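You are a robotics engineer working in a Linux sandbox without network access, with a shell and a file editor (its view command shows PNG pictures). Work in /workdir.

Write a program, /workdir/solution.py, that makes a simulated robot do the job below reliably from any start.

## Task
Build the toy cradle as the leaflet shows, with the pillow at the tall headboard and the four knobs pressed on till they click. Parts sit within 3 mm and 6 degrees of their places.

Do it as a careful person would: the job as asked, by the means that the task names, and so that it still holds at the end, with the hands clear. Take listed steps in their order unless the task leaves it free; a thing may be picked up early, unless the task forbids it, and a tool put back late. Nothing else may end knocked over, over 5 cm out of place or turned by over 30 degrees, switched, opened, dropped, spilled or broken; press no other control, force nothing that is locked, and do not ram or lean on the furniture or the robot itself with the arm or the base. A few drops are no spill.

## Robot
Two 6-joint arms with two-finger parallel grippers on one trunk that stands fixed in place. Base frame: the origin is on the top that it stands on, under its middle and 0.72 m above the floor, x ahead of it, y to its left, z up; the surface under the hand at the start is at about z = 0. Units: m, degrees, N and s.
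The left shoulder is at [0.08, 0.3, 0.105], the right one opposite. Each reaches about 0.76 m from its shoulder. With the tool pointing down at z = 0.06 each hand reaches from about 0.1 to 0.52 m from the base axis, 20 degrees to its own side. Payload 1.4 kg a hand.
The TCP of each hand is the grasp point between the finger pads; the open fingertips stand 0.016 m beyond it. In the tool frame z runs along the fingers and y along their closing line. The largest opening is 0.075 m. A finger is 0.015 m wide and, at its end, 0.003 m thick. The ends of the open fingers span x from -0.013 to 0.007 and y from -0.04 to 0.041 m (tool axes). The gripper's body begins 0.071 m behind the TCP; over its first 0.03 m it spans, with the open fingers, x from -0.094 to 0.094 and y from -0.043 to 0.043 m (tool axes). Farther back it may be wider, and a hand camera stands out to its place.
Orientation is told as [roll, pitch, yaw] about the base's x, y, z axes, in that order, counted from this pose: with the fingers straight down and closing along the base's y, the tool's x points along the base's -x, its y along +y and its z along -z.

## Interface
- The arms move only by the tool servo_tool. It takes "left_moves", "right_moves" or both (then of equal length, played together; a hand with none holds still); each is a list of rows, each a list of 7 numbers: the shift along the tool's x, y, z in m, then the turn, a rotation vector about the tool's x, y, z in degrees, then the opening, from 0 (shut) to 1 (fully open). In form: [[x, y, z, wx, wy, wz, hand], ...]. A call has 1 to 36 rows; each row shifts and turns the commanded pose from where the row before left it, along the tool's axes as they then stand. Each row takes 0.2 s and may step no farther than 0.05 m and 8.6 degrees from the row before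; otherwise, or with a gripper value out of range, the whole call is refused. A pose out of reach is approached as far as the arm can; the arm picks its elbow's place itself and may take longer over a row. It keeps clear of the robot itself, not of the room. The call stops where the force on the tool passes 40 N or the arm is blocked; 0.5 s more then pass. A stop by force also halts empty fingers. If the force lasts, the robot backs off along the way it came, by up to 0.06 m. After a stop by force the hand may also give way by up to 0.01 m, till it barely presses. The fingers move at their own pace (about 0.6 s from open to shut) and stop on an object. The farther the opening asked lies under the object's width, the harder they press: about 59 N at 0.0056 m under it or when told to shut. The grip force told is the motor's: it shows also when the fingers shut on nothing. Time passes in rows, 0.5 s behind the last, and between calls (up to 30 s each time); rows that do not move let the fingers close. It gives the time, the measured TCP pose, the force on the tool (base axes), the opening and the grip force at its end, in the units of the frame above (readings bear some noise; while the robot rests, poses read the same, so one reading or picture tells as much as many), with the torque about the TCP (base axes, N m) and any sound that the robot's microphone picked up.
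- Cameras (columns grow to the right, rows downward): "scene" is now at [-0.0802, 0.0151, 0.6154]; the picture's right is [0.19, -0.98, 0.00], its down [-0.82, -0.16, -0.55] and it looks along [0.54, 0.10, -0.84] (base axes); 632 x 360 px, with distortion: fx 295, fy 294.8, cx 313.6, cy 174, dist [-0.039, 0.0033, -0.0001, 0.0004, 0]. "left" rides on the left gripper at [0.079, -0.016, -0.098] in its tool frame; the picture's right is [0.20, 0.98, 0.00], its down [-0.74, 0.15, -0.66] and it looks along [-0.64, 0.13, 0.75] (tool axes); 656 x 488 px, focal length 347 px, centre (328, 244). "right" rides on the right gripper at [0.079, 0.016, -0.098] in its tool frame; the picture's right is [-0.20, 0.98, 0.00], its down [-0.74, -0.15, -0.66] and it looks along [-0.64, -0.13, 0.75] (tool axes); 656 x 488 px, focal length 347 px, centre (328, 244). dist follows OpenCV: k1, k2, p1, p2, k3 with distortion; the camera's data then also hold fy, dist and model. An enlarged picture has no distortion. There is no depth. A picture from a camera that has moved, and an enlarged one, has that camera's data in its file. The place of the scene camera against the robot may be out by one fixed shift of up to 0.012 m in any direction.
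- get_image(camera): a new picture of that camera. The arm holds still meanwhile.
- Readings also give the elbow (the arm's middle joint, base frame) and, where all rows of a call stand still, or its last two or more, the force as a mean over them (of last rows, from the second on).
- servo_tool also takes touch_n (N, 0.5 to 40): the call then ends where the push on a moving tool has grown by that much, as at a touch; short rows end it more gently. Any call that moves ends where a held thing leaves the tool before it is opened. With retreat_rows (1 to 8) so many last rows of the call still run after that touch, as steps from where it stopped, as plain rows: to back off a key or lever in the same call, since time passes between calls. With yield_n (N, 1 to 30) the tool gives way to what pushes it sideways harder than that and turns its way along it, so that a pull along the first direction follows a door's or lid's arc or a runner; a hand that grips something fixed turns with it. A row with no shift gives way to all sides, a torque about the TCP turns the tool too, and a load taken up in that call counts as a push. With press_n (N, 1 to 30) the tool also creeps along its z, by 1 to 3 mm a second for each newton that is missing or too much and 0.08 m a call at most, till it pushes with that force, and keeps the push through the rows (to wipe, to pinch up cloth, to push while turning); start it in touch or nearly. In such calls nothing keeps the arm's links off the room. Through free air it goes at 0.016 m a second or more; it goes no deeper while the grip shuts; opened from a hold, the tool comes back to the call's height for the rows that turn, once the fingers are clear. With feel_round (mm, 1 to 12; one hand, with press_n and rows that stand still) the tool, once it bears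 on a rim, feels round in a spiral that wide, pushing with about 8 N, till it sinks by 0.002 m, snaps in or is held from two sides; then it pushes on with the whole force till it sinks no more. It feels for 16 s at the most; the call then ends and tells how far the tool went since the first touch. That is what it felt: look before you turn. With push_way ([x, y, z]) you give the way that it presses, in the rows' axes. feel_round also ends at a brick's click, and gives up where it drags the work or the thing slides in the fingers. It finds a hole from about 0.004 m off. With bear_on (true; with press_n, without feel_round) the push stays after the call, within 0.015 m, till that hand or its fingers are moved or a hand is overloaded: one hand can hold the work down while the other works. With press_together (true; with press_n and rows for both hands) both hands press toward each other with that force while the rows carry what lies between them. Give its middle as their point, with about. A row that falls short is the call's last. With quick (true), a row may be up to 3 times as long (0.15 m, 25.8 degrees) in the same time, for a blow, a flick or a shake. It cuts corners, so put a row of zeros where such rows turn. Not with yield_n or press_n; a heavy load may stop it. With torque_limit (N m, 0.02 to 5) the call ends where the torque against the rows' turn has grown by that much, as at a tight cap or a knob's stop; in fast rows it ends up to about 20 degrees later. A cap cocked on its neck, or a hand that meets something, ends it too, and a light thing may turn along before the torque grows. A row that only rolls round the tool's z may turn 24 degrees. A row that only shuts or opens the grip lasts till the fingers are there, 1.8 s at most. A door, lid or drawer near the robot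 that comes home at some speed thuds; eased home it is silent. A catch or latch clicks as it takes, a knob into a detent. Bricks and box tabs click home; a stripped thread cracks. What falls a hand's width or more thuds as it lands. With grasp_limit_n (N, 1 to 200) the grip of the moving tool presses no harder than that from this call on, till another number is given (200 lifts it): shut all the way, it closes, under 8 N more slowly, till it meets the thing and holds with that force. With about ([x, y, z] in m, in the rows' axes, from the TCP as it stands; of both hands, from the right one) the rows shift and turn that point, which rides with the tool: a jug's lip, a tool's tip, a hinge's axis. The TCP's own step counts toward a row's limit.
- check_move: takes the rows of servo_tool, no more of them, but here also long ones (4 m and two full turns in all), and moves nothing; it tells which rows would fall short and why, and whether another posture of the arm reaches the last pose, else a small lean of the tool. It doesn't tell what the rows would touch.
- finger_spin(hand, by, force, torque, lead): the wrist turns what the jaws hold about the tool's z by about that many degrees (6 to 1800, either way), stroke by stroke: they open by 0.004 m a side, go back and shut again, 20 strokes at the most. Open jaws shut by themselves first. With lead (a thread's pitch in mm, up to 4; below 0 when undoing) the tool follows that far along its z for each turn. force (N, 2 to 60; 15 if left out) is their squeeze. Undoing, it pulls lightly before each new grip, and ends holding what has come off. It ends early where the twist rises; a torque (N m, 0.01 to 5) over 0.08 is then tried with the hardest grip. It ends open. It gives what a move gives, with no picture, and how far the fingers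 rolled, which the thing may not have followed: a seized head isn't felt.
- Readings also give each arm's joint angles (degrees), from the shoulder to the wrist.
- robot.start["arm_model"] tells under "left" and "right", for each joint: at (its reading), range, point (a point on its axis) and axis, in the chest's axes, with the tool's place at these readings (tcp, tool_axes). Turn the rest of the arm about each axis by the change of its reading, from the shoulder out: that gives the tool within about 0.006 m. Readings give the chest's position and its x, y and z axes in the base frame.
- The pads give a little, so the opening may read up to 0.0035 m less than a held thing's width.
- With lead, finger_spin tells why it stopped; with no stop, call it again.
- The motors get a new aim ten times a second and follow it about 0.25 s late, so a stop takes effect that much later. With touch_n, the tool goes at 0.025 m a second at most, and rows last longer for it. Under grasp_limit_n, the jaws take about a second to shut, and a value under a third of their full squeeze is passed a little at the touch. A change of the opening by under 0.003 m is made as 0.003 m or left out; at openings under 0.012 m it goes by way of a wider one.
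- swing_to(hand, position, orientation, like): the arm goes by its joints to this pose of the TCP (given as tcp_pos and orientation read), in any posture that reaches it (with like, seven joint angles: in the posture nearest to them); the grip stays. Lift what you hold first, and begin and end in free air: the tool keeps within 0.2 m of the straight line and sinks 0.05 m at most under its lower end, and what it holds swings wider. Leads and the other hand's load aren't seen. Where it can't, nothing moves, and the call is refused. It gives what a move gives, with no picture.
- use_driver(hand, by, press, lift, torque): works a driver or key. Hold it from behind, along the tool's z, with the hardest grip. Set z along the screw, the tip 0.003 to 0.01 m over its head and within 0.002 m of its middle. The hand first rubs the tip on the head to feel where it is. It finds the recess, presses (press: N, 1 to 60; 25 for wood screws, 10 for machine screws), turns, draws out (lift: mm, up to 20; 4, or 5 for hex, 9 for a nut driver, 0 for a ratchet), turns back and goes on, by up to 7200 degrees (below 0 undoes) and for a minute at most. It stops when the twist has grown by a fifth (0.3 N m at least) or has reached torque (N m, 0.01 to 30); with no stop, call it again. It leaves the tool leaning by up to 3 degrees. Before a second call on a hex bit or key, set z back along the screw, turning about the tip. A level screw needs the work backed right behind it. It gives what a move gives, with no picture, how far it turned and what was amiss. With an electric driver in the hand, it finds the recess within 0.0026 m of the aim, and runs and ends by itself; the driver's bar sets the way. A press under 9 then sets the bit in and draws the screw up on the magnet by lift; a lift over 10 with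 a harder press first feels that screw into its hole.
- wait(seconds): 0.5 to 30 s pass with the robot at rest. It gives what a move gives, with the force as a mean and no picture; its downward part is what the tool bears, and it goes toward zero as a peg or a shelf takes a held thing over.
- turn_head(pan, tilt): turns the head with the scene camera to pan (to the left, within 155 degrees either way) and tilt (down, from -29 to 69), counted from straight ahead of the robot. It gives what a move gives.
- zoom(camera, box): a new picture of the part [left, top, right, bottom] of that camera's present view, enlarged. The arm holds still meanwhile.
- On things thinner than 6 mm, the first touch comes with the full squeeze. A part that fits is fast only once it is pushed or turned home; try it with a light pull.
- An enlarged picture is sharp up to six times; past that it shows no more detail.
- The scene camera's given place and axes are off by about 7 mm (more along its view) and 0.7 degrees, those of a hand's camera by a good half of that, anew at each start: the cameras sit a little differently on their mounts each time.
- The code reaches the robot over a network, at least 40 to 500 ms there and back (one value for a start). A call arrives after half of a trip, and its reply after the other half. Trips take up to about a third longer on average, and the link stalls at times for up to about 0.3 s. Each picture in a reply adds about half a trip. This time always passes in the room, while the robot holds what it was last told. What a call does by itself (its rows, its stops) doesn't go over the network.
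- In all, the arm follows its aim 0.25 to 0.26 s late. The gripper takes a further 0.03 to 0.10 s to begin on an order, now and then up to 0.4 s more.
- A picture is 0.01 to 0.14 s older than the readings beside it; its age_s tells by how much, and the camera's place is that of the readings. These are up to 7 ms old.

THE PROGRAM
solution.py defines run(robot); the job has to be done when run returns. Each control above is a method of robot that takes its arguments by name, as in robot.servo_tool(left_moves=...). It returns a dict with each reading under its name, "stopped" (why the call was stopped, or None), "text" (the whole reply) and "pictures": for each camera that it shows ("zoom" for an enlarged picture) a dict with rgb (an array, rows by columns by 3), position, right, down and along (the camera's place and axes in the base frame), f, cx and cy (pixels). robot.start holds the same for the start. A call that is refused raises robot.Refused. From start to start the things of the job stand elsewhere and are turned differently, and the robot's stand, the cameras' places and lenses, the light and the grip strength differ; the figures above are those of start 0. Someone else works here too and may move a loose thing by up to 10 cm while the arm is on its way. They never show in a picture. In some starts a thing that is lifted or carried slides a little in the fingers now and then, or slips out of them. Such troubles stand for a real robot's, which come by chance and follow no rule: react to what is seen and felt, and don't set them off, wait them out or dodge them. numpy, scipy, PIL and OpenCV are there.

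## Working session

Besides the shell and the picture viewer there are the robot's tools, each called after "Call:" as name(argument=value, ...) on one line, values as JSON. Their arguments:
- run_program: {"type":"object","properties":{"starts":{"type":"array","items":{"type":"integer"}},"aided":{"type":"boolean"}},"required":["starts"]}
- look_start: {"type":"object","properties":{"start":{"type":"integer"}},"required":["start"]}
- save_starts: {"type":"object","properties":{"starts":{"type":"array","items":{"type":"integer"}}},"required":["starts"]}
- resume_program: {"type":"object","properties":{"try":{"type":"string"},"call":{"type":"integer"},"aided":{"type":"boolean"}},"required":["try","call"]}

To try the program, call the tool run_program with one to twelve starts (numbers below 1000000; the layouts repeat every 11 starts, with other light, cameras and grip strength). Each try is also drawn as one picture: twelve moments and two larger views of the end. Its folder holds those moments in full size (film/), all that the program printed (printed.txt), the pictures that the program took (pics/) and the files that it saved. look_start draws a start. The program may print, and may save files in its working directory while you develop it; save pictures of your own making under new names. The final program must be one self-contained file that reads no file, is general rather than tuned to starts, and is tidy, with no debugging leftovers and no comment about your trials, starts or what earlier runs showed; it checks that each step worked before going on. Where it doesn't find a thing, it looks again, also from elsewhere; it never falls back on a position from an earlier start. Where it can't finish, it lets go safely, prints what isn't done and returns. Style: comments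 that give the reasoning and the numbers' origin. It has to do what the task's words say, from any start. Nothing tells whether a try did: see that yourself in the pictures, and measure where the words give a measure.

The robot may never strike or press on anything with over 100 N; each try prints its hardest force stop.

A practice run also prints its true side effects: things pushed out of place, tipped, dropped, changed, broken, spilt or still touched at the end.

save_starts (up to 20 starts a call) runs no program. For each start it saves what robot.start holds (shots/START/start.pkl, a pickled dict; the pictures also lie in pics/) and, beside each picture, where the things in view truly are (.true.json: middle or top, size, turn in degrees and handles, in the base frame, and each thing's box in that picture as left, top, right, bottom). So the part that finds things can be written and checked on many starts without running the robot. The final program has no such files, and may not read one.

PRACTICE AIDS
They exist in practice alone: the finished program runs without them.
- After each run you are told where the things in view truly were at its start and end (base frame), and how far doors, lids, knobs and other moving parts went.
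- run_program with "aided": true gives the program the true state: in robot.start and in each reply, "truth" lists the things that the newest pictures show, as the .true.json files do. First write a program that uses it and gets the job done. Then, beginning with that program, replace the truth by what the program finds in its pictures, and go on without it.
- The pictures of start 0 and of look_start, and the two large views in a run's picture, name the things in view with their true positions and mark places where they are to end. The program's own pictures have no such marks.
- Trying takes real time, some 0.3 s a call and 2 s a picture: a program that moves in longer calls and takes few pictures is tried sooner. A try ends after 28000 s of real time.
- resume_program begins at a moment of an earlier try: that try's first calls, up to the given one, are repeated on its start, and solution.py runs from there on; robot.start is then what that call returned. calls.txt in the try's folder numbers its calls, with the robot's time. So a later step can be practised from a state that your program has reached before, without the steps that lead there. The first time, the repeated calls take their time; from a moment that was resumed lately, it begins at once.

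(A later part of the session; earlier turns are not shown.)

Call:
run_program(starts=[60,61,62,63,64,65])

```text
start 60: the program ran to its end; ended at 1718 s after 716 calls; force stops 0; side effects: none; picture: runs/054_start60/film.png
truly, at the start (base frame, m): cradle floor middle [0.397, -0.28, 0.018], turned 0.0 degrees; headboard middle [0.299, 0.153, 0.054], turned -126.0 degrees; footboard middle [0.27, 0.112, 0.053], turned -126.0 degrees; spindle middle [0.216, 0.089, 0.048], turned -126.0 degrees; spindle middle [0.265, 0.054, 0.048], turned -126.0 degrees; spindle middle [0.19, 0.052, 0.048], turned -126.0 degrees; spindle middle [0.238, 0.017, 0.048], turned -126.0 degrees; cradle mattress middle [0.472, -0.543, 0.013], turned -21.0 degrees; cradle rail middle [0.316, -0.064, 0.005], turned 168.0 degrees; cradle rail middle [0.218, -0.304, 0.005], turned -70.0 degrees; cradle knob middle [0.359, -0.409, 0.012], turned 109.0 degrees; cradle knob middle [0.26, -0.464, 0.012], turned -87.0 degrees; cradle knob middle [0.341, -0.498, 0.012], turned 76.0 degrees; voice drum middle [0.438, 0.285, 0.025], turned -90.0 degrees; steel weight middle [0.438, 0.33, 0.025], turned -90.0 degrees; left doll leg middle [0.346, 0.305, 0.016], turned -90.0 degrees
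truly, at the end (base frame, m): cradle floor middle [0.397, -0.28, 0.018], turned 0.0 degrees; headboard middle [0.313, -0.28, 0.074], turned 180.0 degrees; footboard middle [0.481, -0.28, 0.073], turned -180.0 degrees; spindle middle [0.369, -0.235, 0.068], turned -120.0 degrees; spindle middle [0.425, -0.235, 0.068], turned -179.0 degrees; spindle middle [0.369, -0.325, 0.068], turned 165.0 degrees; spindle middle [0.425, -0.325, 0.068], turned -180.0 degrees; cradle mattress middle [0.398, -0.28, 0.049], turned 0.0 degrees; cradle rail middle [0.397, -0.325, 0.107], turned -180.0 degrees; cradle rail middle [0.397, -0.235, 0.107], turned 0.0 degrees; cradle knob middle [0.313, -0.325, 0.124], turned 109.0 degrees; cradle knob middle [0.481, -0.325, 0.124], turned -42.0 degrees; cradle knob middle [0.481, -0.235, 0.124], turned 122.0 degrees; cradle knob middle [0.313, -0.235, 0.124], turned 58.0 degrees; doll head middle [0.278, 0.725, 0.03], turned -90.0 degrees; doll back middle [0.278, 0.825, 0.012], turned -90.0 degrees
The cradle is built.

start 61: the program ran to its end; ended at 1758 s after 744 calls; force stops 0; side effects: none; picture: runs/054_start61/film.png
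truly, at the start (base frame, m): cradle floor middle [0.308, 0.108, 0.018], turned -90.0 degrees; headboard middle [0.311, 0.393, 0.054], turned -118.0 degrees; footboard middle [0.287, 0.349, 0.053], turned -118.0 degrees; spindle middle [0.237, 0.319, 0.048], turned -118.0 degrees; spindle middle [0.291, 0.291, 0.048], turned -118.0 degrees; spindle middle [0.216, 0.278, 0.048], turned -118.0 degrees; spindle middle [0.269, 0.25, 0.048], turned -118.0 degrees; cradle mattress middle [0.522, -0.249, 0.013], turned -92.0 degrees; cradle rail middle [0.432, 0.037, 0.005], turned 78.0 degrees; cradle rail middle [0.161, -0.013, 0.005], turned -113.0 degrees; cradle knob middle [0.234, -0.12, 0.012], turned -142.0 degrees; cradle knob middle [0.363, -0.12, 0.012], turned 3.0 degrees; cradle knob middle [0.35, -0.246, 0.012], turned -61.0 degrees; cradle knob middle [0.169, -0.261, 0.012], turned -28.0 degrees; peg holder middle [0.278, 0.33, 0.008], turned -118.0 degrees; soother middle [0.388, 0.49, 0.015], turned -90.0 degrees
truly, at the end (base frame, m): cradle floor middle [0.308, 0.108, 0.018], turned -90.0 degrees; headboard middle [0.308, 0.192, 0.074], turned -90.0 degrees; footboard middle [0.308, 0.024, 0.073], turned -90.0 degrees; spindle middle [0.262, 0.136, 0.068], turned 165.0 degrees; spindle middle [0.353, 0.136, 0.068], turned -135.0 degrees; spindle middle [0.263, 0.08, 0.068], turned 165.0 degrees; spindle middle [0.353, 0.08, 0.068], turned -150.0 degrees; cradle mattress middle [0.307, 0.108, 0.049], turned -90.0 degrees; cradle rail middle [0.263, 0.108, 0.107], turned 90.0 degrees; cradle rail middle [0.353, 0.108, 0.107], turned -90.0 degrees; cradle knob middle [0.353, 0.192, 0.124], turned -112.0 degrees; cradle knob middle [0.353, 0.024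, 0.124], turned 17.0 degrees; cradle knob middle [0.263, 0.192, 0.124], turned -2.0 degrees; cradle knob middle [0.263, 0.024, 0.124], turned 18.0 degrees; right doll leg middle [0.22, 0.555, 0.016], turned -90.0 degrees; left doll leg middle [0.296, 0.555, 0.016], turned -90.0 degrees
The cradle is built.

start 62: the program ran to its end; ended at 2035 s after 763 calls; force stops 0; side effects: none; picture: runs/054_start62/film.png
truly, at the start (base frame, m): cradle floor middle [0.287, -0.144, 0.018], turned 137.0 degrees; headboard middle [0.258, 0.171, 0.054], turned -87.0 degrees; footboard middle [0.261, 0.122, 0.053], turned -87.0 degrees; spindle middle [0.234, 0.07, 0.048], turned -87.0 degrees; spindle middle [0.294, 0.073, 0.048], turned -87.0 degrees; spindle middle [0.237, 0.024, 0.048], turned -87.0 degrees; spindle middle [0.297, 0.027, 0.048], turned -87.0 degrees; cradle mattress middle [0.495, -0.482, 0.013], turned -172.0 degrees; cradle rail middle [0.233, -0.375, 0.005], turned -102.0 degrees; cradle rail middle [0.319, -0.396, 0.005], turned -89.0 degrees; cradle knob middle [0.378, -0.304, 0.012], turned 34.0 degrees; cradle knob middle [0.4, -0.378, 0.012], turned 128.0 degrees; cradle knob middle [0.149, -0.445, 0.012], turned -116.0 degrees; cradle knob middle [0.245, -0.554, 0.012], turned 78.0 degrees; voice drum middle [0.438, 0.285, 0.025], turned -90.0 degrees; steel weight middle [0.438, 0.33, 0.025], turned -90.0 degrees
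truly, at the end (base frame, m): cradle floor middle [0.286, -0.144, 0.018], turned 136.0 degrees; headboard middle [0.226, -0.086, 0.074], turned 136.0 degrees; footboard middle [0.347, -0.202, 0.073], turned -43.0 degrees; spindle middle [0.338, -0.131, 0.068], turned -119.0 degrees; spindle middle [0.298, -0.092, 0.068], turned -103.0 degrees; spindle middle [0.276, -0.196, 0.068], turned -103.0 degrees; spindle middle [0.236, -0.157, 0.068], turned -89.0 degrees; cradle mattress middle [0.287, -0.146, 0.049], turned -44.0 degrees; cradle rail middle [0.256, -0.176, 0.107], turned -44.0 degrees; cradle rail middle [0.318, -0.111, 0.107], turned -44.0 degrees; cradle knob middle [0.378, -0.17, 0.124], turned 48.0 degrees; cradle knob middle [0.316, -0.235, 0.124], turned 161.0 degrees; cradle knob middle [0.195, -0.119, 0.124], turned 65.0 degrees; cradle knob middle [0.257, -0.054, 0.124], turned -161.0 degrees; doll head middle [0.278, 0.725, 0.03], turned -90.0 degrees; right doll arm middle [0.371, 0.73, 0.009], turned -90.0 degrees
The cradle is built.

start 63: the program ran to its end; ended at 1954 s after 790 calls; force stops 0; side effects: none; picture: runs/054_start63/film.png
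truly, at the start (base frame, m): cradle floor middle [0.34, 0.11, 0.018], turned 92.0 degrees; headboard middle [0.335, 0.409, 0.054], turned -86.0 degrees; footboard middle [0.339, 0.359, 0.053], turned -86.0 degrees; spindle middle [0.312, 0.307, 0.048], turned -86.0 degrees; spindle middle [0.372, 0.311, 0.048], turned -86.0 degrees; spindle middle [0.315, 0.261, 0.048], turned -86.0 degrees; spindle middle [0.375, 0.265, 0.048], turned -86.0 degrees; cradle mattress middle [0.407, -0.217, 0.013], turned 118.0 degrees; cradle rail middle [0.116, 0.15, 0.005], turned 76.0 degrees; cradle rail middle [0.109, -0.07, 0.005], turned -83.0 degrees; cradle knob middle [0.171, -0.059, 0.012], turned 35.0 degrees; cradle knob middle [0.227, -0.192, 0.012], turned 55.0 degrees; cradle knob middle [0.295, -0.304, 0.012], turned 11.0 degrees; cradle knob middle [0.449, -0.331, 0.012], turned 127.0 degrees; peg holder middle [0.34, 0.338, 0.008], turned -86.0 degrees; soother middle [0.388, 0.49, 0.015], turned -90.0 degrees
truly, at the end (base frame, m): cradle floor middle [0.339, 0.11, 0.018], turned 92.0 degrees; headboard middle [0.336, 0.194, 0.074], turned -88.0 degrees; footboard middle [0.343, 0.026, 0.073], turned -88.0 degrees; spindle middle [0.296, 0.08, 0.068], turned -133.0 degrees; spindle middle [0.386, 0.084, 0.068], turned -118.0 degrees; spindle middle [0.383, 0.14, 0.068], turned -102.0 degrees; spindle middle [0.293, 0.136, 0.068], turned -118.0 degrees; cradle mattress middle [0.339, 0.11, 0.049], turned -88.0 degrees; cradle rail middle [0.295, 0.109, 0.107], turned 92.0 degrees; cradle rail middle [0.384, 0.112, 0.107], turned -88.0 degrees; cradle knob middle [0.381, 0.196, 0.124], turned 97.0 degrees; cradle knob middle [0.291, 0.192, 0.124], turned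 89.0 degrees; cradle knob middle [0.388, 0.028, 0.124], turned 59.0 degrees; cradle knob middle [0.298, 0.024, 0.124], turned 174.0 degrees; right doll leg middle [0.22, 0.555, 0.016], turned -90.0 degrees; left doll leg middle [0.296, 0.555, 0.016], turned -90.0 degrees
The cradle is built.

start 64: the program ran to its end; ended at 2965 s after 1316 calls; force stops 0; side effects: none; picture: runs/054_start64/film.png
truly, at the start (base frame, m): cradle floor middle [0.334, 0.077, 0.018], turned 171.0 degrees; headboard middle [0.305, 0.368, 0.054], turned -86.0 degrees; footboard middle [0.308, 0.318, 0.053], turned -86.0 degrees; spindle middle [0.281, 0.266, 0.048], turned -86.0 degrees; spindle middle [0.341, 0.27, 0.048], turned -86.0 degrees; spindle middle [0.285, 0.22, 0.048], turned -86.0 degrees; spindle middle [0.344, 0.224, 0.048], turned -86.0 degrees; cradle mattress middle [0.602, -0.307, 0.013], turned -98.0 degrees; cradle rail middle [0.203, -0.214, 0.005], turned 72.0 degrees; cradle rail middle [0.368, -0.158, 0.005], turned -90.0 degrees; cradle knob middle [0.422, -0.211, 0.012], turned -32.0 degrees; cradle knob middle [0.513, -0.22, 0.012], turned 172.0 degrees; cradle knob middle [0.331, -0.364, 0.012], turned 137.0 degrees; cradle knob middle [0.399, -0.312, 0.012], turned 42.0 degrees; peg holder middle [0.309, 0.297, 0.008], turned -86.0 degrees; soother middle [0.438, 0.44, 0.015], turned -90.0 degrees
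truly, at the end (base frame, m): cradle floor middle [0.335, 0.077, 0.018], turned 172.0 degrees; headboard middle [0.251, 0.089, 0.075], turned 172.0 degrees; footboard middle [0.417, 0.064, 0.074], turned 172.0 degrees; spindle middle [0.3, 0.036, 0.068], turned -127.0 degrees; spindle middle [0.37, 0.118, 0.068], turned -113.0 degrees; spindle middle [0.313, 0.125, 0.068], turned -100.0 degrees; spindle middle [0.356, 0.028, 0.068], turned -143.0 degrees; cradle mattress middle [0.334, 0.077, 0.049], turned -8.0 degrees; cradle rail middle [0.34, 0.12, 0.114], turned 172.0 degrees; cradle rail middle [0.327, 0.031, 0.107], turned -8.0 degrees; cradle knob middle [0.452, 0.182, 0.01], turned -119.0 degrees; cradle knob middle [0.243, 0.043, 0.125], turned -135.0 degrees; cradle knob middle [0.256, 0.132, 0.127], turned -91.0 degrees; cradle knob middle [0.41, 0.019, 0.124], turned 80.0 degrees; right doll leg middle [0.27, 0.505, 0.016], turned -90.0 degrees; left doll leg middle [0.346, 0.505, 0.016], turned -90.0 degrees
The cradle is built.

start 65: the program ran to its end; ended at 1767 s after 736 calls; force stops 0; side effects: none; picture: runs/054_start65/film.png
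truly, at the start (base frame, m): cradle floor middle [0.201, 0.088, 0.018], turned -14.0 degrees; footboard middle [0.246, 0.376, 0.053], turned -68.0 degrees; spindle middle [0.237, 0.318, 0.048], turned -68.0 degrees; spindle middle [0.293, 0.341, 0.048], turned -68.0 degrees; spindle middle [0.255, 0.275, 0.048], turned -68.0 degrees; spindle middle [0.31, 0.298, 0.048], turned -68.0 degrees; cradle mattress middle [0.426, -0.136, 0.013], turned 94.0 degrees; cradle rail middle [0.228, -0.149, 0.005], turned -16.0 degrees; cradle rail middle [0.216, -0.061, 0.005], turned -16.0 degrees; cradle knob middle [0.421, 0.003, 0.012], turned -118.0 degrees; cradle knob middle [0.234, -0.219, 0.012], turned 11.0 degrees; cradle knob middle [0.458, -0.276, 0.012], turned -149.0 degrees; cradle knob middle [0.302, -0.326, 0.012], turned -142.0 degrees; peg holder middle [0.254, 0.356, 0.008], turned -68.0 degrees; soother middle [0.388, 0.49, 0.015], turned -90.0 degrees; parts holder middle [0.388, 0.555, 0.006], turned -90.0 degrees
truly, at the end (base frame, m): cradle floor middle [0.201, 0.088, 0.018], turned -14.0 degrees; headboard middle [0.119, 0.108, 0.074], turned 167.0 degrees; footboard middle [0.282, 0.068, 0.073], turned 167.0 degrees; spindle middle [0.163, 0.051, 0.068], turned 166.0 degrees; spindle middle [0.239, 0.125, 0.068], turned -119.0 degrees; spindle middle [0.217, 0.038, 0.068], turned -89.0 degrees; spindle middle [0.184, 0.139, 0.068], turned -119.0 degrees; cradle mattress middle [0.201, 0.088, 0.049], turned -13.0 degrees; cradle rail middle [0.191, 0.044, 0.107], turned -14.0 degrees; cradle rail middle [0.211, 0.132, 0.107], turned -14.0 degrees; cradle knob middle [0.293, 0.112, 0.124], turned -100.0 degrees; cradle knob middle [0.109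, 0.064, 0.124], turned 132.0 degrees; cradle knob middle [0.272, 0.025, 0.124], turned -105.0 degrees; cradle knob middle [0.13, 0.152, 0.124], turned -51.0 degrees; right doll leg middle [0.22, 0.555, 0.016], turned -90.0 degrees; left doll leg middle [0.296, 0.555, 0.016], turned -90.0 degrees
The cradle is built.
```

```bash
cd /workdir; ls runs/054_start64/film; ls runs/054_start64/pics | wc -l; cat runs/054_start64/printed.txt
```

```text
00_0s.png
01_49s.png
02_135s.png
03_230s.png
04_465s.png
05_737s.png
06_1014s.png
07_1257s.png
08_1726s.png
09_2133s.png
10_2772s.png
11_2965s.png
1030
The cradle is built.
```

View /workdir/runs/054_start64/film.png

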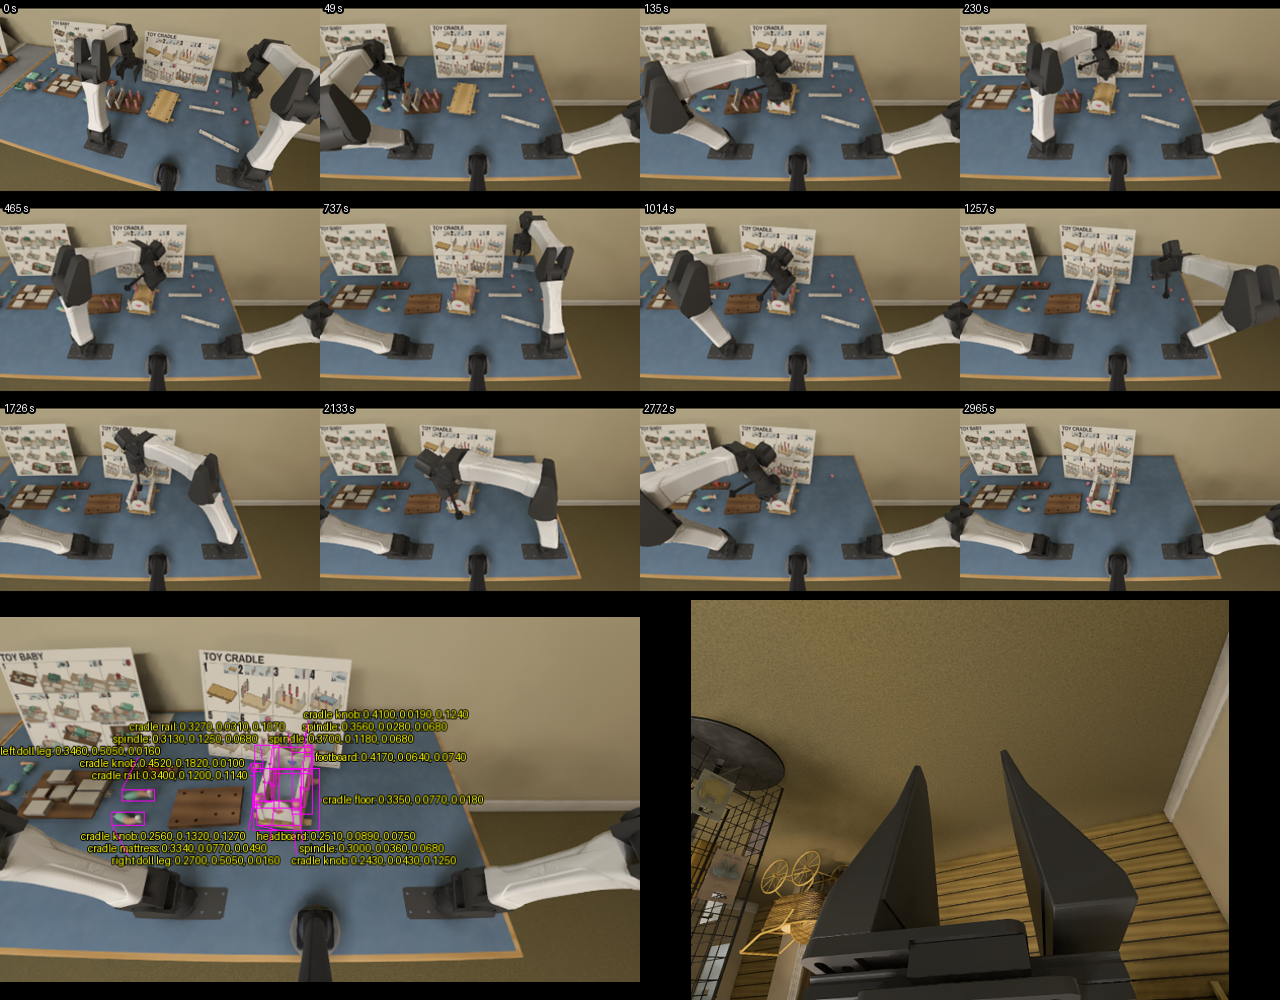

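```bash
cd /workdir; wc -l src/*.py; grep -n "^def \|^class \|^    def " src/*.py | awk -F: '{print $1":"$2":"$3}' | sed 's/(.*//' | tr '\n' ' ' | sed 's/src\///g; s/def //g; s/  */ /g'
```

```text
   161 src/a_base.py
   205 src/b_shapes.py
   298 src/c_sight.py
   151 src/d_belief.py
   167 src/e_arm.py
   261 src/f_world.py
   296 src/g_plan.py
   664 src/h_job.py
  2203 total
a_base.py:29:rot a_base.py:33:rotvec a_base.py:37:rx a_base.py:41:ry a_base.py:45:rz a_base.py:49:frame a_base.py:55:shift a_base.py:59:inv a_base.py:63:apply a_base.py:67:twist a_base.py:72:untwist a_base.py:76:adjoint a_base.py:82:blend a_base.py:86:norm a_base.py:90:heading a_base.py:94:lean a_base.py:99:spread a_base.py:114:arm_base a_base.py:118:forward a_base.py:129:inverse a_base.py:145:leeway a_base.py:150:tool a_base.py:155:camera_mount b_shapes.py:6:class Solid b_shapes.py:9: __init__ b_shapes.py:27: detail b_shapes.py:31: outline b_shapes.py:36: entry b_shapes.py:48: gap b_shapes.py:53:block b_shapes.py:61:turned b_shapes.py:67:slab b_shapes.py:73:hole b_shapes.py:77:pegs b_shapes.py:83:end_board b_shapes.py:88:finger b_shapes.py:130:class Body b_shapes.py:133: __init__ b_shapes.py:136: moved b_shapes.py:139: corners b_shapes.py:146:skin b_shapes.py:150:clearance b_shapes.py:165:class Obstacles b_shapes.py:166: __init__ b_shapes.py:169: gap b_shapes.py:181:gripper b_shapes.py:186:links b_shapes.py:194:cast c_sight.py:16:step c_sight.py:20:shades c_sight.py:27:top_shade c_sight.py:33:colour_cast c_sight.py:39:lookup c_sight.py:47:class Shot c_sight.py:50: __init__ c_sight.py:65: project c_sight.py:70: rays c_sight.py:74: at_height c_sight.py:78: shows c_sight.py:81: likeness c_sight.py:96: map c_sight.py:103:class Marks c_sight.py:106: __init__ c_sight.py:149: __len__ c_sight.py:152: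 contrast c_sight.py:162: edges c_sight.py:190:class Fit c_sight.py:198: __init__ c_sight.py:207: pose c_sight.py:210: score c_sight.py:213: beats c_sight.py:221: moved c_sight.py:224: search c_sight.py:241: settle c_sight.py:276: shows_holes c_sight.py:280: exposed c_sight.py:286: fill d_belief.py:3:class Belief d_belief.py:6: __init__ d_belief.py:9: set d_belief.py:16: loosen d_belief.py:23: nudged d_belief.py:26: rates d_belief.py:37: doubt d_belief.py:41: observe d_belief.py:57:class Placed d_belief.py:60: __init__ d_belief.py:64: put d_belief.py:69: loosen d_belief.py:75: pivot d_belief.py:78: local d_belief.py:81: pose d_belief.py:84: names d_belief.py:88:class Thing d_belief.py:95: __init__ d_belief.py:100: known d_belief.py:103: held d_belief.py:106: colour d_belief.py:109: lies d_belief.py:112: pivot d_belief.py:118: body d_belief.py:122:class Camera d_belief.py:123: __init__ d_belief.py:128: whole d_belief.py:134: zoom d_belief.py:138: close_up e_arm.py:14:class Setback e_arm.py:18:class DeadEnd e_arm.py:22:class Arm e_arm.py:29: __init__ e_arm.py:38: reading e_arm.py:42: offsets e_arm.py:49: pose_at e_arm.py:52: pose e_arm.py:55: aim e_arm.py:60: names e_arm.py:63: pivot e_arm.py:66: bodies e_arm.py:69: note e_arm.py:79: rows e_arm.py:91: play e_arm.py:103: glide e_arm.py:114: shake e_arm.py:120: settle e_arm.py:125: raised e_arm.py:130: lower e_arm.py:143: wind_up e_arm.py:149: relax e_arm.py:152: open e_arm.py:156: shut f_world.py:33:class World f_world.py:36: __init__ f_world.py:43: turn_head f_world.py:53: things f_world.py:56: of_kind f_world.py:59: family f_world.py:64: bodies f_world.py:68: occluders f_world.py:76: measure f_world.py:87: accept f_world.py:92: see f_world.py:110: close_up f_world.py:114: plan_view f_world.py:125: guesses f_world.py:160: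 add f_world.py:164: plausible f_world.py:178: confirm f_world.py:210: seek f_world.py:225: hideouts g_plan.py:3:class Grip g_plan.py:6: __init__ g_plan.py:10: from_above g_plan.py:13: holds g_plan.py:18:grips g_plan.py:25:steep_grips g_plan.py:63:ranked g_plan.py:68:strain g_plan.py:85:stooping g_plan.py:91:nearness g_plan.py:96:column g_plan.py:107:stance g_plan.py:113:class Station g_plan.py:116: __init__ g_plan.py:128: options g_plan.py:135: bound g_plan.py:138: crowding g_plan.py:154: best g_plan.py:168: ways g_plan.py:173:class Move g_plan.py:176: __init__ g_plan.py:188:class Planner g_plan.py:189: __init__ g_plan.py:193: wariness g_plan.py:199: part_points g_plan.py:202: obstacles g_plan.py:206: in_hand g_plan.py:209: route g_plan.py:240: stroking g_plan.py:254: free_spots g_plan.py:267: stopover h_job.py:3:class Seat h_job.py:4: __init__ h_job.py:26:key_points h_job.py:33:differs h_job.py:39:as_held h_job.py:43:lose h_job.py:51:class Builder h_job.py:52: __init__ h_job.py:67: travel h_job.py:70: park h_job.py:77: other h_job.py:80: look h_job.py:93: overview h_job.py:101: find h_job.py:114: inspect h_job.py:132: survey h_job.py:142: home_in h_job.py:159: descend h_job.py:169: ascend h_job.py:176: approach h_job.py:198: seize h_job.py:236: pick h_job.py:241: grasp h_job.py:257: check_hold h_job.py:265: carry h_job.py:274: release h_job.py:280: set_down h_job.py:299: put_aside h_job.py:307: fit_in h_job.py:368: sink h_job.py:381: press h_job.py:406: press_anew h_job.py:417: stroke h_job.py:452: misfit h_job.py:458: allowance h_job.py:462: check_seat h_job.py:481: take h_job.py:490: open_seats h_job.py:496: targets h_job.py:499: moves h_job.py:503: choose_head_end h_job.py:517: deliver h_job.py:527: fetch h_job.py:546: advance h_job.py:577: back_off h_job.py:589: persist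 h_job.py:605: assemble h_job.py:615: recheck_mattress h_job.py:625: withdraw h_job.py:631: audit h_job.py:644: finish h_job.py:656: build h_job.py:663:run 
```

```bash
cd /workdir; ls runs/054_start64/pics | grep png | awk 'NR%12==0' | tr '\n' ' '; echo; awk '$2>950 && $2<1300' runs/054_start64/calls.txt | awk '{printf "%s:%s:%s ", $1,$2,substr($4,1,3)}'; cat runs/054_start64/pics/300_*.json | head -30
```

```text
016_zoom.png 053_zoom.png 087_zoom.png 1025_zoom.png 1059_left.png 1081_left.png 1113_left.png 1158_left.png 1175_left.png 1203_left.png 1240_left.png 1269_left.png 1286_zoom.png 1335_right.png 1367_zoom.png 156_left.png 189_zoom.png 221_left.png 247_left.png 281_left.png 317_zoom.png 347_zoom.png 382_right.png 421_left.png 447_zoom.png 481_left.png 509_zoom.png 546_left.png 579_right.png 607_right.png 631_right.png 656_right.png 681_right.png 708_right.png 740_right.png 772_right.png 810_zoom.png 839_right.png 877_right.png 906_right.png 937_right.png 970_right.png 
381:952.9:ser 382:953.0:get 383:953.2:zoo 384:954.5:ser 385:955.7:ser 386:956.7:ser 387:962.3:ser 388:962.4:get 389:962.7:zoo 390:969.5:ser 391:969.6:zoo 392:970.7:ser 393:971.7:ser 394:978.7:ser 395:978.8:zoo 396:978.9:get 397:979.1:get 398:986.4:ser 399:994.0:ser 400:1000.6:ser 401:1000.7:get 402:1007.4:ser 403:1007.5:get 404:1014.2:ser 405:1014.3:get 406:1015.6:ser 407:1016.8:ser 408:1018.0:ser 409:1019.2:ser 410:1021.0:ser 411:1022.8:ser 412:1024.6:ser 413:1025.6:ser 414:1032.5:ser 415:1032.7:get 416:1032.9:zoo 417:1039.4:ser 418:1039.5:zoo 419:1047.7:ser 420:1050.7:ser 421:1050.8:zoo 422:1050.9:get 423:1051.1:get 424:1057.7:ser 425:1062.3:ser 426:1069.0:ser 427:1069.1:get 428:1075.9:ser 429:1076.9:ser 430:1083.6:ser 431:1083.7:get 432:1090.5:ser 433:1090.5:get 434:1091.9:ser 435:1093.1:ser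 436:1094.4:ser 437:1095.6:ser 438:1097.2:ser 439:1102.2:ser 440:1102.2:get 441:1102.4:zoo 442:1106.3:ser 443:1106.4:zoo 444:1106.6:get 445:1107.0:get 446:1107.4:zoo 447:1114.2:ser 448:1116.6:ser 449:1123.2:ser 450:1123.2:get 451:1123.5:zoo 452:1130.2:ser 453:1130.3:get 454:1130.5:zoo 455:1131.9:ser 456:1133.1:ser 457:1134.3:ser 458:1136.1:ser 459:1137.8:ser 460:1139.6:ser 461:1141.4:ser 462:1143.2:ser 463:1144.2:ser 464:1145.2:ser 465:1148.6:ser 466:1148.7:get 467:1149.1:zoo 468:1152.9:ser 469:1153.0:zoo 470:1153.2:get 471:1153.3:get 472:1160.0:ser 473:1165.2:ser 474:1171.8:ser 475:1171.8:get 476:1178.5:ser 477:1178.6:get 478:1185.3:ser 479:1185.4:get 480:1186.7:ser 481:1187.8:ser 482:1189.0:ser 483:1190.2:ser 484:1192.0:ser 485:1197.6:ser 486:1197.7:get 487:1197.9:zoo 488:1201.9:ser 489:1202.0:zoo 490:1202.1:get 491:1202.5:get 492:1202.7:zoo 493:1209.4:ser 494:1211.8:ser 495:1218.4:ser 496:1218.4:get 497:1218.9:zoo 498:1225.6:ser 499:1225.7:get 500:1226.2:zoo 501:1227.5:ser 502:1228.8:ser 503:1230.0:ser 504:1231.2:ser 505:1233.0:ser 506:1234.7:ser 507:1236.5:ser 508:1238.3:ser 509:1239.3:ser 510:1240.3:ser 511:1243.7:ser 512:1243.8:get 513:1244.3:zoo 514:1251.7:ser 515:1257.4:ser 516:1257.4:zoo 517:1257.6:get 518:1257.8:get 519:1264.4:ser 520:1268.2:ser 521:1274.8:ser 522:1274.9:get 523:1281.6:ser 524:1284.0:ser 525:1290.6:ser 526:1290.7:get 527:1292.0:ser 528:1293.2:ser 529:1294.4:ser 530:1295.6:ser 531:1297.4:ser cat: 'runs/054_start64/pics/300_*.json': No such file or directory
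```

```bash
cd /workdir; cat src/h_job.py | sed -n 1,340p
```

```text
# ---------------------------------------------------------------- the job

class Seat:
    def __init__(self, kind, x, y, z):
        self.kind, self.pose = kind, shift(x * MM, y * MM, z * MM)


# The leaflet's steps 2 to 6: each part's place on the cradle's floor, in mm.
STEPS = [[Seat("headboard", 84, 0, 36)], [Seat("footboard", -84, 0, 36)],
         [Seat("spindle", x, y, 36) for x in (-28, 28) for y in (-45, 45)],
         [Seat("mattress", 0, 0, 36)],
         [Seat("rail", 0, y, 102) for y in (-45, 45)],
         [Seat("knob", x, y, 112) for x in (-84, 84) for y in (-45, 45)]]
# Doubts about a part just gripped (tool axes), and about one just let fall.
GRIPPED = spread([0.7, 0.15, 0.7], [0.3, 1, 0.5])
LET_FALL = spread([4, 3, 0.1], [0.1, 0.1, 3])
HOVER = 7 * MM
# Let fall between the spindles, the mattress lands this much toward its pillow.
LANDS = 1.2 * MM
# A part sits when it is within this share of what the task allows; the rest is for the error of looking.
SITS = 0.75
# Among the parts the joints turn by at most this many degrees a row, which is about 20 mm a second.
CREEP = 1.0


def key_points(kind):
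    """The points of a part that have to meet their places."""
    return np.array({"headboard": [[0, -45, -11], [0, 45, -11]], "footboard": [[0, -45, -11], [0, 45, -11]],
                     "spindle": [[0, 0, -11]], "mattress": [[-40, 0, 0], [40, 0, 0]],
                     "rail": [[-84, 0, 0], [84, 0, 0]], "knob": [[0, 0, 0]]}[kind]) * MM


def differs(thing, before, now, mm, degrees):
    """Whether two poses of a thing lie farther apart than this; a turned part may spin as it likes."""
    change = twist(inv(before) @ now)
    return norm(change[:3]) > mm * MM or norm(change[3:] * [1, 1, thing.kind not in TURNED]) > degrees * DEG


def as_held(thing):
    return Grip(inv(thing.local()), thing.grip.width, 0, thing.grip.opening, thing.grip.force)


def lose(thing):
    """Gives up what was known of a thing's place, so that it is sought anew."""
    thing.found, thing.strayed, thing.seat, thing.solids = False, thing.kind in GRIPS, None, SHAPES[thing.kind]
    thing.lost_at = thing.pose()
    thing.put(None, thing.lost_at, JUST_SPOTTED)
    return Setback("the " + thing.kind + " isn't where it was")


class Builder(Planner):
    def __init__(self, robot):
        super().__init__(robot)
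        # Counts for the seat at hand: setbacks with the present grip, misses of the seat, strokes on the mattress.
        self.fumbles = self.misses = self.strokes = 0
        self.floor = self.add("floor")
        self.add("leaflet")
        self.add("leaflet")
        holder = self.add("holder")
        for kind, x, y in IN_HOLDER:
            self.add(kind, holder, shift(x * MM, y * MM, 16 * MM), IN_ITS_HOLE)
        for kind in ON_TABLE:
            self.add(kind)

    # ---- getting about and looking

    def travel(self, arm, goal):
        arm.glide(self.route(arm, goal))

    def park(self, *arms):
        """Out to the side, where an arm hides nothing and isn't in the other's way; with a load, over the table."""
        for arm in arms:
            goal = stance(arm, 65, 0.26, 0.15, 20) if self.in_hand(arm) else stance(arm, 100, 0.38, 0.2, 20)
            if np.abs(goal - arm.joints).max() > 10:
                self.travel(arm, goal)

    def other(self, arm):
        return self.arms[arm is self.arms[0]]

    def look(self, cameras, things):
        """Updates (thing, wider doubts) pairs from some cameras, the nearest first; gives each one's best match.

        Once a thing has matched well, a poorer view is no reason to doubt its place.
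        """
        matches = [None] * len(things)
        for camera in cameras:
            shot = camera.whole() if camera.parent else self.close_up(camera, *[thing for thing, _ in things])
            for k, (thing, doubts) in enumerate(things):
                match = self.see(shot, camera, thing, doubts if (matches[k] or 0) < 0.85 else ())
                matches[k] = matches[k] if match is None else max(match, matches[k] or 0)
        return matches

    def overview(self, camera):
        """A whole picture. Known things in it show how far the camera is off, so none is taken for a new one."""
        shot = camera.whole()
        for known in self.things:
            if known.parent is None and known.kind != "leaflet":
                self.see(shot, camera, known)
        return shot

    def find(self, things):
        """Looks for these things from the head, then also from each hand at several bearings."""
        for arm, bearing in [(None, 0)] + [(arm, bearing) for bearing in (65, 15, -40) for arm in self.arms[::-1]]:
            self.park(*[other for other in self.arms if other is not arm])
            if arm:
                self.travel(arm, stance(arm, bearing, 0.19, 0.16, 0))
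            for camera in [self.scene] + ([arm.camera] if arm else []):
                overview = self.overview(camera)
                things = [thing for thing in things
                          if not self.seek(camera, overview, thing) and thing.kind != "leaflet"]
                if not things:
                    return

    def inspect(self, thing):
        """Seeks a part afresh from the nearer hand, then measures it from the head; one view tells distance poorly."""
        place = thing.body().corners().mean(0)
        arm = min(self.arms, key=lambda arm: norm(place - arm_base(arm.hand)))
        bearing = np.clip(SIDE[arm.hand] * heading(place - arm_base(arm.hand)), -130, 130)

        def squint(joints):
            seen = apply(inv(arm.pose_at(joints) @ arm.camera.local()), place)
            return norm(seen[:2]) / seen[2] if seen[2] > 0 else math.inf

        self.park(self.other(arm))
        stances = [stance(arm, bearing, radius, 0.19, tilt) for radius, tilt in ((0.19, 0), (0.28, 15), (0.38, 30))]
        self.travel(arm, min(stances, key=squint))
        lose(thing)
        if self.seek(arm.camera, self.overview(arm.camera), thing):
            self.park(arm)
            self.look([self.scene], [(thing, (ROCKED, ASKEW))])

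    def survey(self):
        self.turn_head(0, 55)
        for arm in self.arms:
            # The fingers in its own picture tell how the camera sits on the hand.
            self.see(arm.camera.whole(), arm.camera, arm)
            arm.glide(column(arm, arm.pose(), 0.05)[1:] + [stance(arm, 0, 0.28, 0.24, 25)])
        self.find([thing for thing in self.sought if not thing.found])

    # ---- fine positioning

    def home_in(self, arm, goal, points, height, tolerance, look):
        """Settles and looks till the shoulder alone would bring some points of the tool down to their goal.

        `goal` gives the tool's pose from what is known at the time. Returns the height left to sink.
        Each settling scatters anew, by over a millimetre at long reach, so the tolerance widens with each try.
        """
        for tolerance in np.minimum(tolerance + 0.12 * MM * np.arange(12), tolerance + 0.8 * MM):
            arm.settle(arm.raised(arm.aim(goal()), height))
            look()
            wanted, left = apply(goal(), points), 0.0
            for _ in range(3):
                miss = apply(arm.pose_at(arm.raised(arm.joints, -left)), points) - wanted
                left += miss[:, 2].mean()
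            if np.linalg.norm(miss[:, :2], axis=1).max() < tolerance:
                break
        return left

    def descend(self, arm, pose, height):
        """Centres on the column over a pose, then goes down it to some height above the pose."""
        above = shift(z=height) @ pose
        rise = arm.pose()[2, 3] - above[2, 3]
        if rise > 0:
            path = column(arm, pose, rise + height)
            arm.settle(path[-1])
            arm.glide([joints for joints in path[-2::-1] if arm.pose_at(joints)[2, 3] > above[2, 3] + 3 * MM]
                      + [arm.raised(arm.aim(pose), height) if height < 2 * HOVER else arm.aim(above)], CREEP)

    def ascend(self, arm):
        """Goes straight up to where the hand came down from."""
        rise = arm.ceiling - arm.pose()[2, 3]
        if rise > 3 * MM:
            arm.glide(column(arm, arm.pose(), rise)[1:], CREEP)
        arm.ceiling = 0.0

    def approach(self, arm, pose, rise, landmark):
        """Goes to some height over a pose, and sees whether the thing there has stayed in its place meanwhile.

        The hand's camera alone couldn't tell a thing that someone has moved from an error of the arm in this
        posture. So the head's camera looks first; if the hand's then disagrees, the arm is to blame.
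        """
        self.park(self.other(arm))
        self.travel(arm, column(arm, pose, rise)[-1])
        arm.ceiling = pose[2, 3] + rise
        self.tried.append((arm, pose))
        if landmark and self.look([self.scene], [(landmark, (NUDGED, SHOVED))])[0]:
            shot = arm.camera.whole()
            for blame in (0, 0.5, 1):
                self.belief.loosen(arm.hand, blame * arm.CALIBRATION)
                fit = self.measure(shot, arm.camera, landmark)
                if len(fit.marks) < 20 and blame:
                    break
                if fit.score() > 0.8 and fit.surprise < 3 and len(fit.marks) >= 20:
                    return self.accept(fit, arm.camera, landmark)

    # ---- taking a part

    def seize(self, source, arm, grip):
        thing = source.thing
        planned, base = thing.pose(), thing.parent or thing
        hold = inv(planned) @ source.best(arm, grip)[1] @ grip.hold
        doubts = (NUDGED, SHOVED, ROCKED, ASKEW) if base.strayed or base.lies() else (NUDGED, SHOVED)

        def goal():
            return thing.pose() @ hold

        def look(misses=(0, None)):
            seen = self.look([arm.camera], [(base, doubts)])[0]
            if seen in misses:
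                misled, setback = base.strayed, lose(base)
                if misled:
                    # The head's camera would only make the same mistake again.
                    self.seek(arm.camera, self.overview(arm.camera), base)
                raise setback
            if differs(thing, planned, thing.pose(), 12, 8):
                raise Setback("the " + thing.kind + " has moved")
            return seen

        tips = np.array([[0, side * grip.opening / 4, FINGERTIP] for side in (-1, 1)])
        clear = thing.body().corners()[:, 2].max() + 8 * MM - apply(goal(), tips)[:, 2].min()
        arm.opening = grip.opening
        self.approach(arm, planned @ hold, source.rise, base)
        # From high up a part may lie at the picture's edge, and further down behind a finger.
        seen = look(misses=())
        if not seen:
            self.descend(arm, goal(), (source.rise + clear) / 2)
            seen = look(misses=(0,))
        self.descend(arm, goal(), clear)
        arm.settle(arm.joints)
        look(misses=(0,) if seen else (0, None))
        self.descend(arm, goal(), HOVER)
        arm.lower(self.home_in(arm, goal, tips, HOVER, 0.9 * MM, look))
        base.loosen(NUDGED * (base is not thing))
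        self.grasp(arm, thing, grip, hold)

    def pick(self, source, arm, grip):
        self.seize(source, arm, grip)
        self.ascend(arm)
        self.check_hold(arm, source.thing)

    def grasp(self, arm, thing, grip, hold):
        """Shuts the fingers. They centre and square the part; along the pads it stays where it was."""
        off = twist(shift(*-PINCH) @ inv(arm.pose()) @ thing.pose() @ hold @ shift(*PINCH)) * [1, 0, 1, 0, 1, 0]
        arm.shut(grip.force)
        if not grip.holds(arm.width):
            arm.open(grip.opening)
            thing.loosen(NUDGED)
            raise Setback("the fingers didn't close on the " + thing.kind)
        thing.put(arm, shift(*PINCH) @ untwist(off) @ shift(*-PINCH) @ inv(hold), GRIPPED)
        thing.grip, self.fumbles, self.misses, self.strokes = grip, 0, 0, 0
        if grip.force == GENTLE:
            # The whole foam shrinks along the closing line, toward the fingers.
            scale, pinch = 1 - np.abs(hold[:3, 1]) * (1 - arm.width / grip.width), apply(hold, PINCH)
            thing.solids = [Solid((pinch + (solid.corners - pinch) * scale) / MM, solid.colour)
                            for solid in thing.solids]

    def check_hold(self, arm, thing):
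        if not thing.grip.holds(arm.width):
            raise lose(thing)
        if not self.look([arm.camera, self.scene], [(thing, (SLID, 2.5 * SLID, 4 * SLID))])[0]:
            raise Setback("the " + thing.kind + " isn't seen in the hand")

    # ---- putting a part down

    def carry(self, arm, thing, pose, landmark=None):
        """Takes the held part over a pose; gives the turn or height at which it is best put there."""
        target = Station(self, thing, pose, True)
        cost, chosen = target.best(arm, as_held(thing))
        if cost == math.inf:
            raise Setback("the " + thing.kind + " can't be placed as it is held")
        self.approach(arm, chosen @ inv(thing.local()), target.rise - (chosen[2, 3] - pose[2, 3]), landmark)
        return inv(pose) @ chosen

    def release(self, arm, thing, parent, local, doubt):
        arm.open(thing.grip.parting)
        thing.solids = SHAPES[thing.kind]
        thing.put(parent, local, doubt)
        self.ascend(arm)

    def set_down(self, arm, thing, spot):
        """Puts the held part on the table."""
        pose = spot @ frame(self.carry(arm, thing, spot)[:3, :3])

        def goal():
            return pose @ inv(thing.local())

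        def look():
            self.look([arm.camera], [(thing, (SLID, 2.5 * SLID))])

        look()
        self.descend(arm, goal(), 2 * HOVER)
        points = apply(thing.local(), key_points(thing.kind))
        arm.lower(self.home_in(arm, goal, points, 1.5 * HOVER, 2 * MM, look) + MM)
        thing.haunts.append((None, pose))
        self.release(arm, thing, None, pose, NUDGED)
        if not self.look([arm.camera, self.scene], [(thing, (SHOVED,))])[0]:
            raise lose(thing)

    def put_aside(self, thing, targets=()):
        """Frees the hand of a part, if possible where it can be taken on to one of the targets."""
        self.park(*self.arms)
        spot = self.stopover(thing, [(0, thing.parent, as_held(thing))], targets, self.scene.whole())[3]
        if spot is None:
            raise Setback("the " + thing.kind + " can't be put down")
        self.set_down(thing.parent, thing, spot)

    def fit_in(self, arm, thing, seat):
        """Brings the held part into its seat on the floor, lets go and sees whether it sits."""
        floor, kind, planned, held = self.floor, thing.kind, self.floor.pose(), thing.local()
        turn = self.carry(arm, thing, planned @ seat.pose, floor)
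        place = shift(x=-LANDS * (kind == "mattress")) @ seat.pose @ turn

        def goal(height=ENTRY[kind]):
            # After a miss, the aim moves out along a spiral that covers 2 mm around in ten tries.
            aside = rz(137.5 * self.misses) @ [0.7 * MM * math.sqrt(self.misses % 10), 0, 0]
            return floor.pose() @ shift(*aside[:2], height) @ place @ inv(thing.local())

        def height():
            return (inv(floor.pose() @ place) @ thing.pose())[2, 3]

        def look():
            if not thing.grip.holds(arm.width):
                raise lose(thing)
            floor_seen, part_seen = self.look([arm.camera, self.scene],
                                              [(floor, (NUDGED, SHOVED)), (thing, (SLID, 2.5 * SLID))])
            if not floor_seen:
                raise lose(floor)
            if differs(floor, planned, floor.pose(), 12, 6):
                raise Setback("the cradle has moved")
            # The way down was only checked for the part as it was held then.
            if part_seen == 0 or differs(thing, held, thing.local(), 5, 4):
                raise Setback("the " + kind + " has slid in the fingers")

        look()
        points = apply(thing.local(), key_points(kind))
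        thing.haunts = [haunt for haunt in thing.haunts if haunt[0] is not floor] + [(floor, seat.pose)]
        if kind == "mattress":
            arm.settle(column(arm, goal(), height())[-1])
            look()
            self.descend(arm, goal(), HOVER)
```

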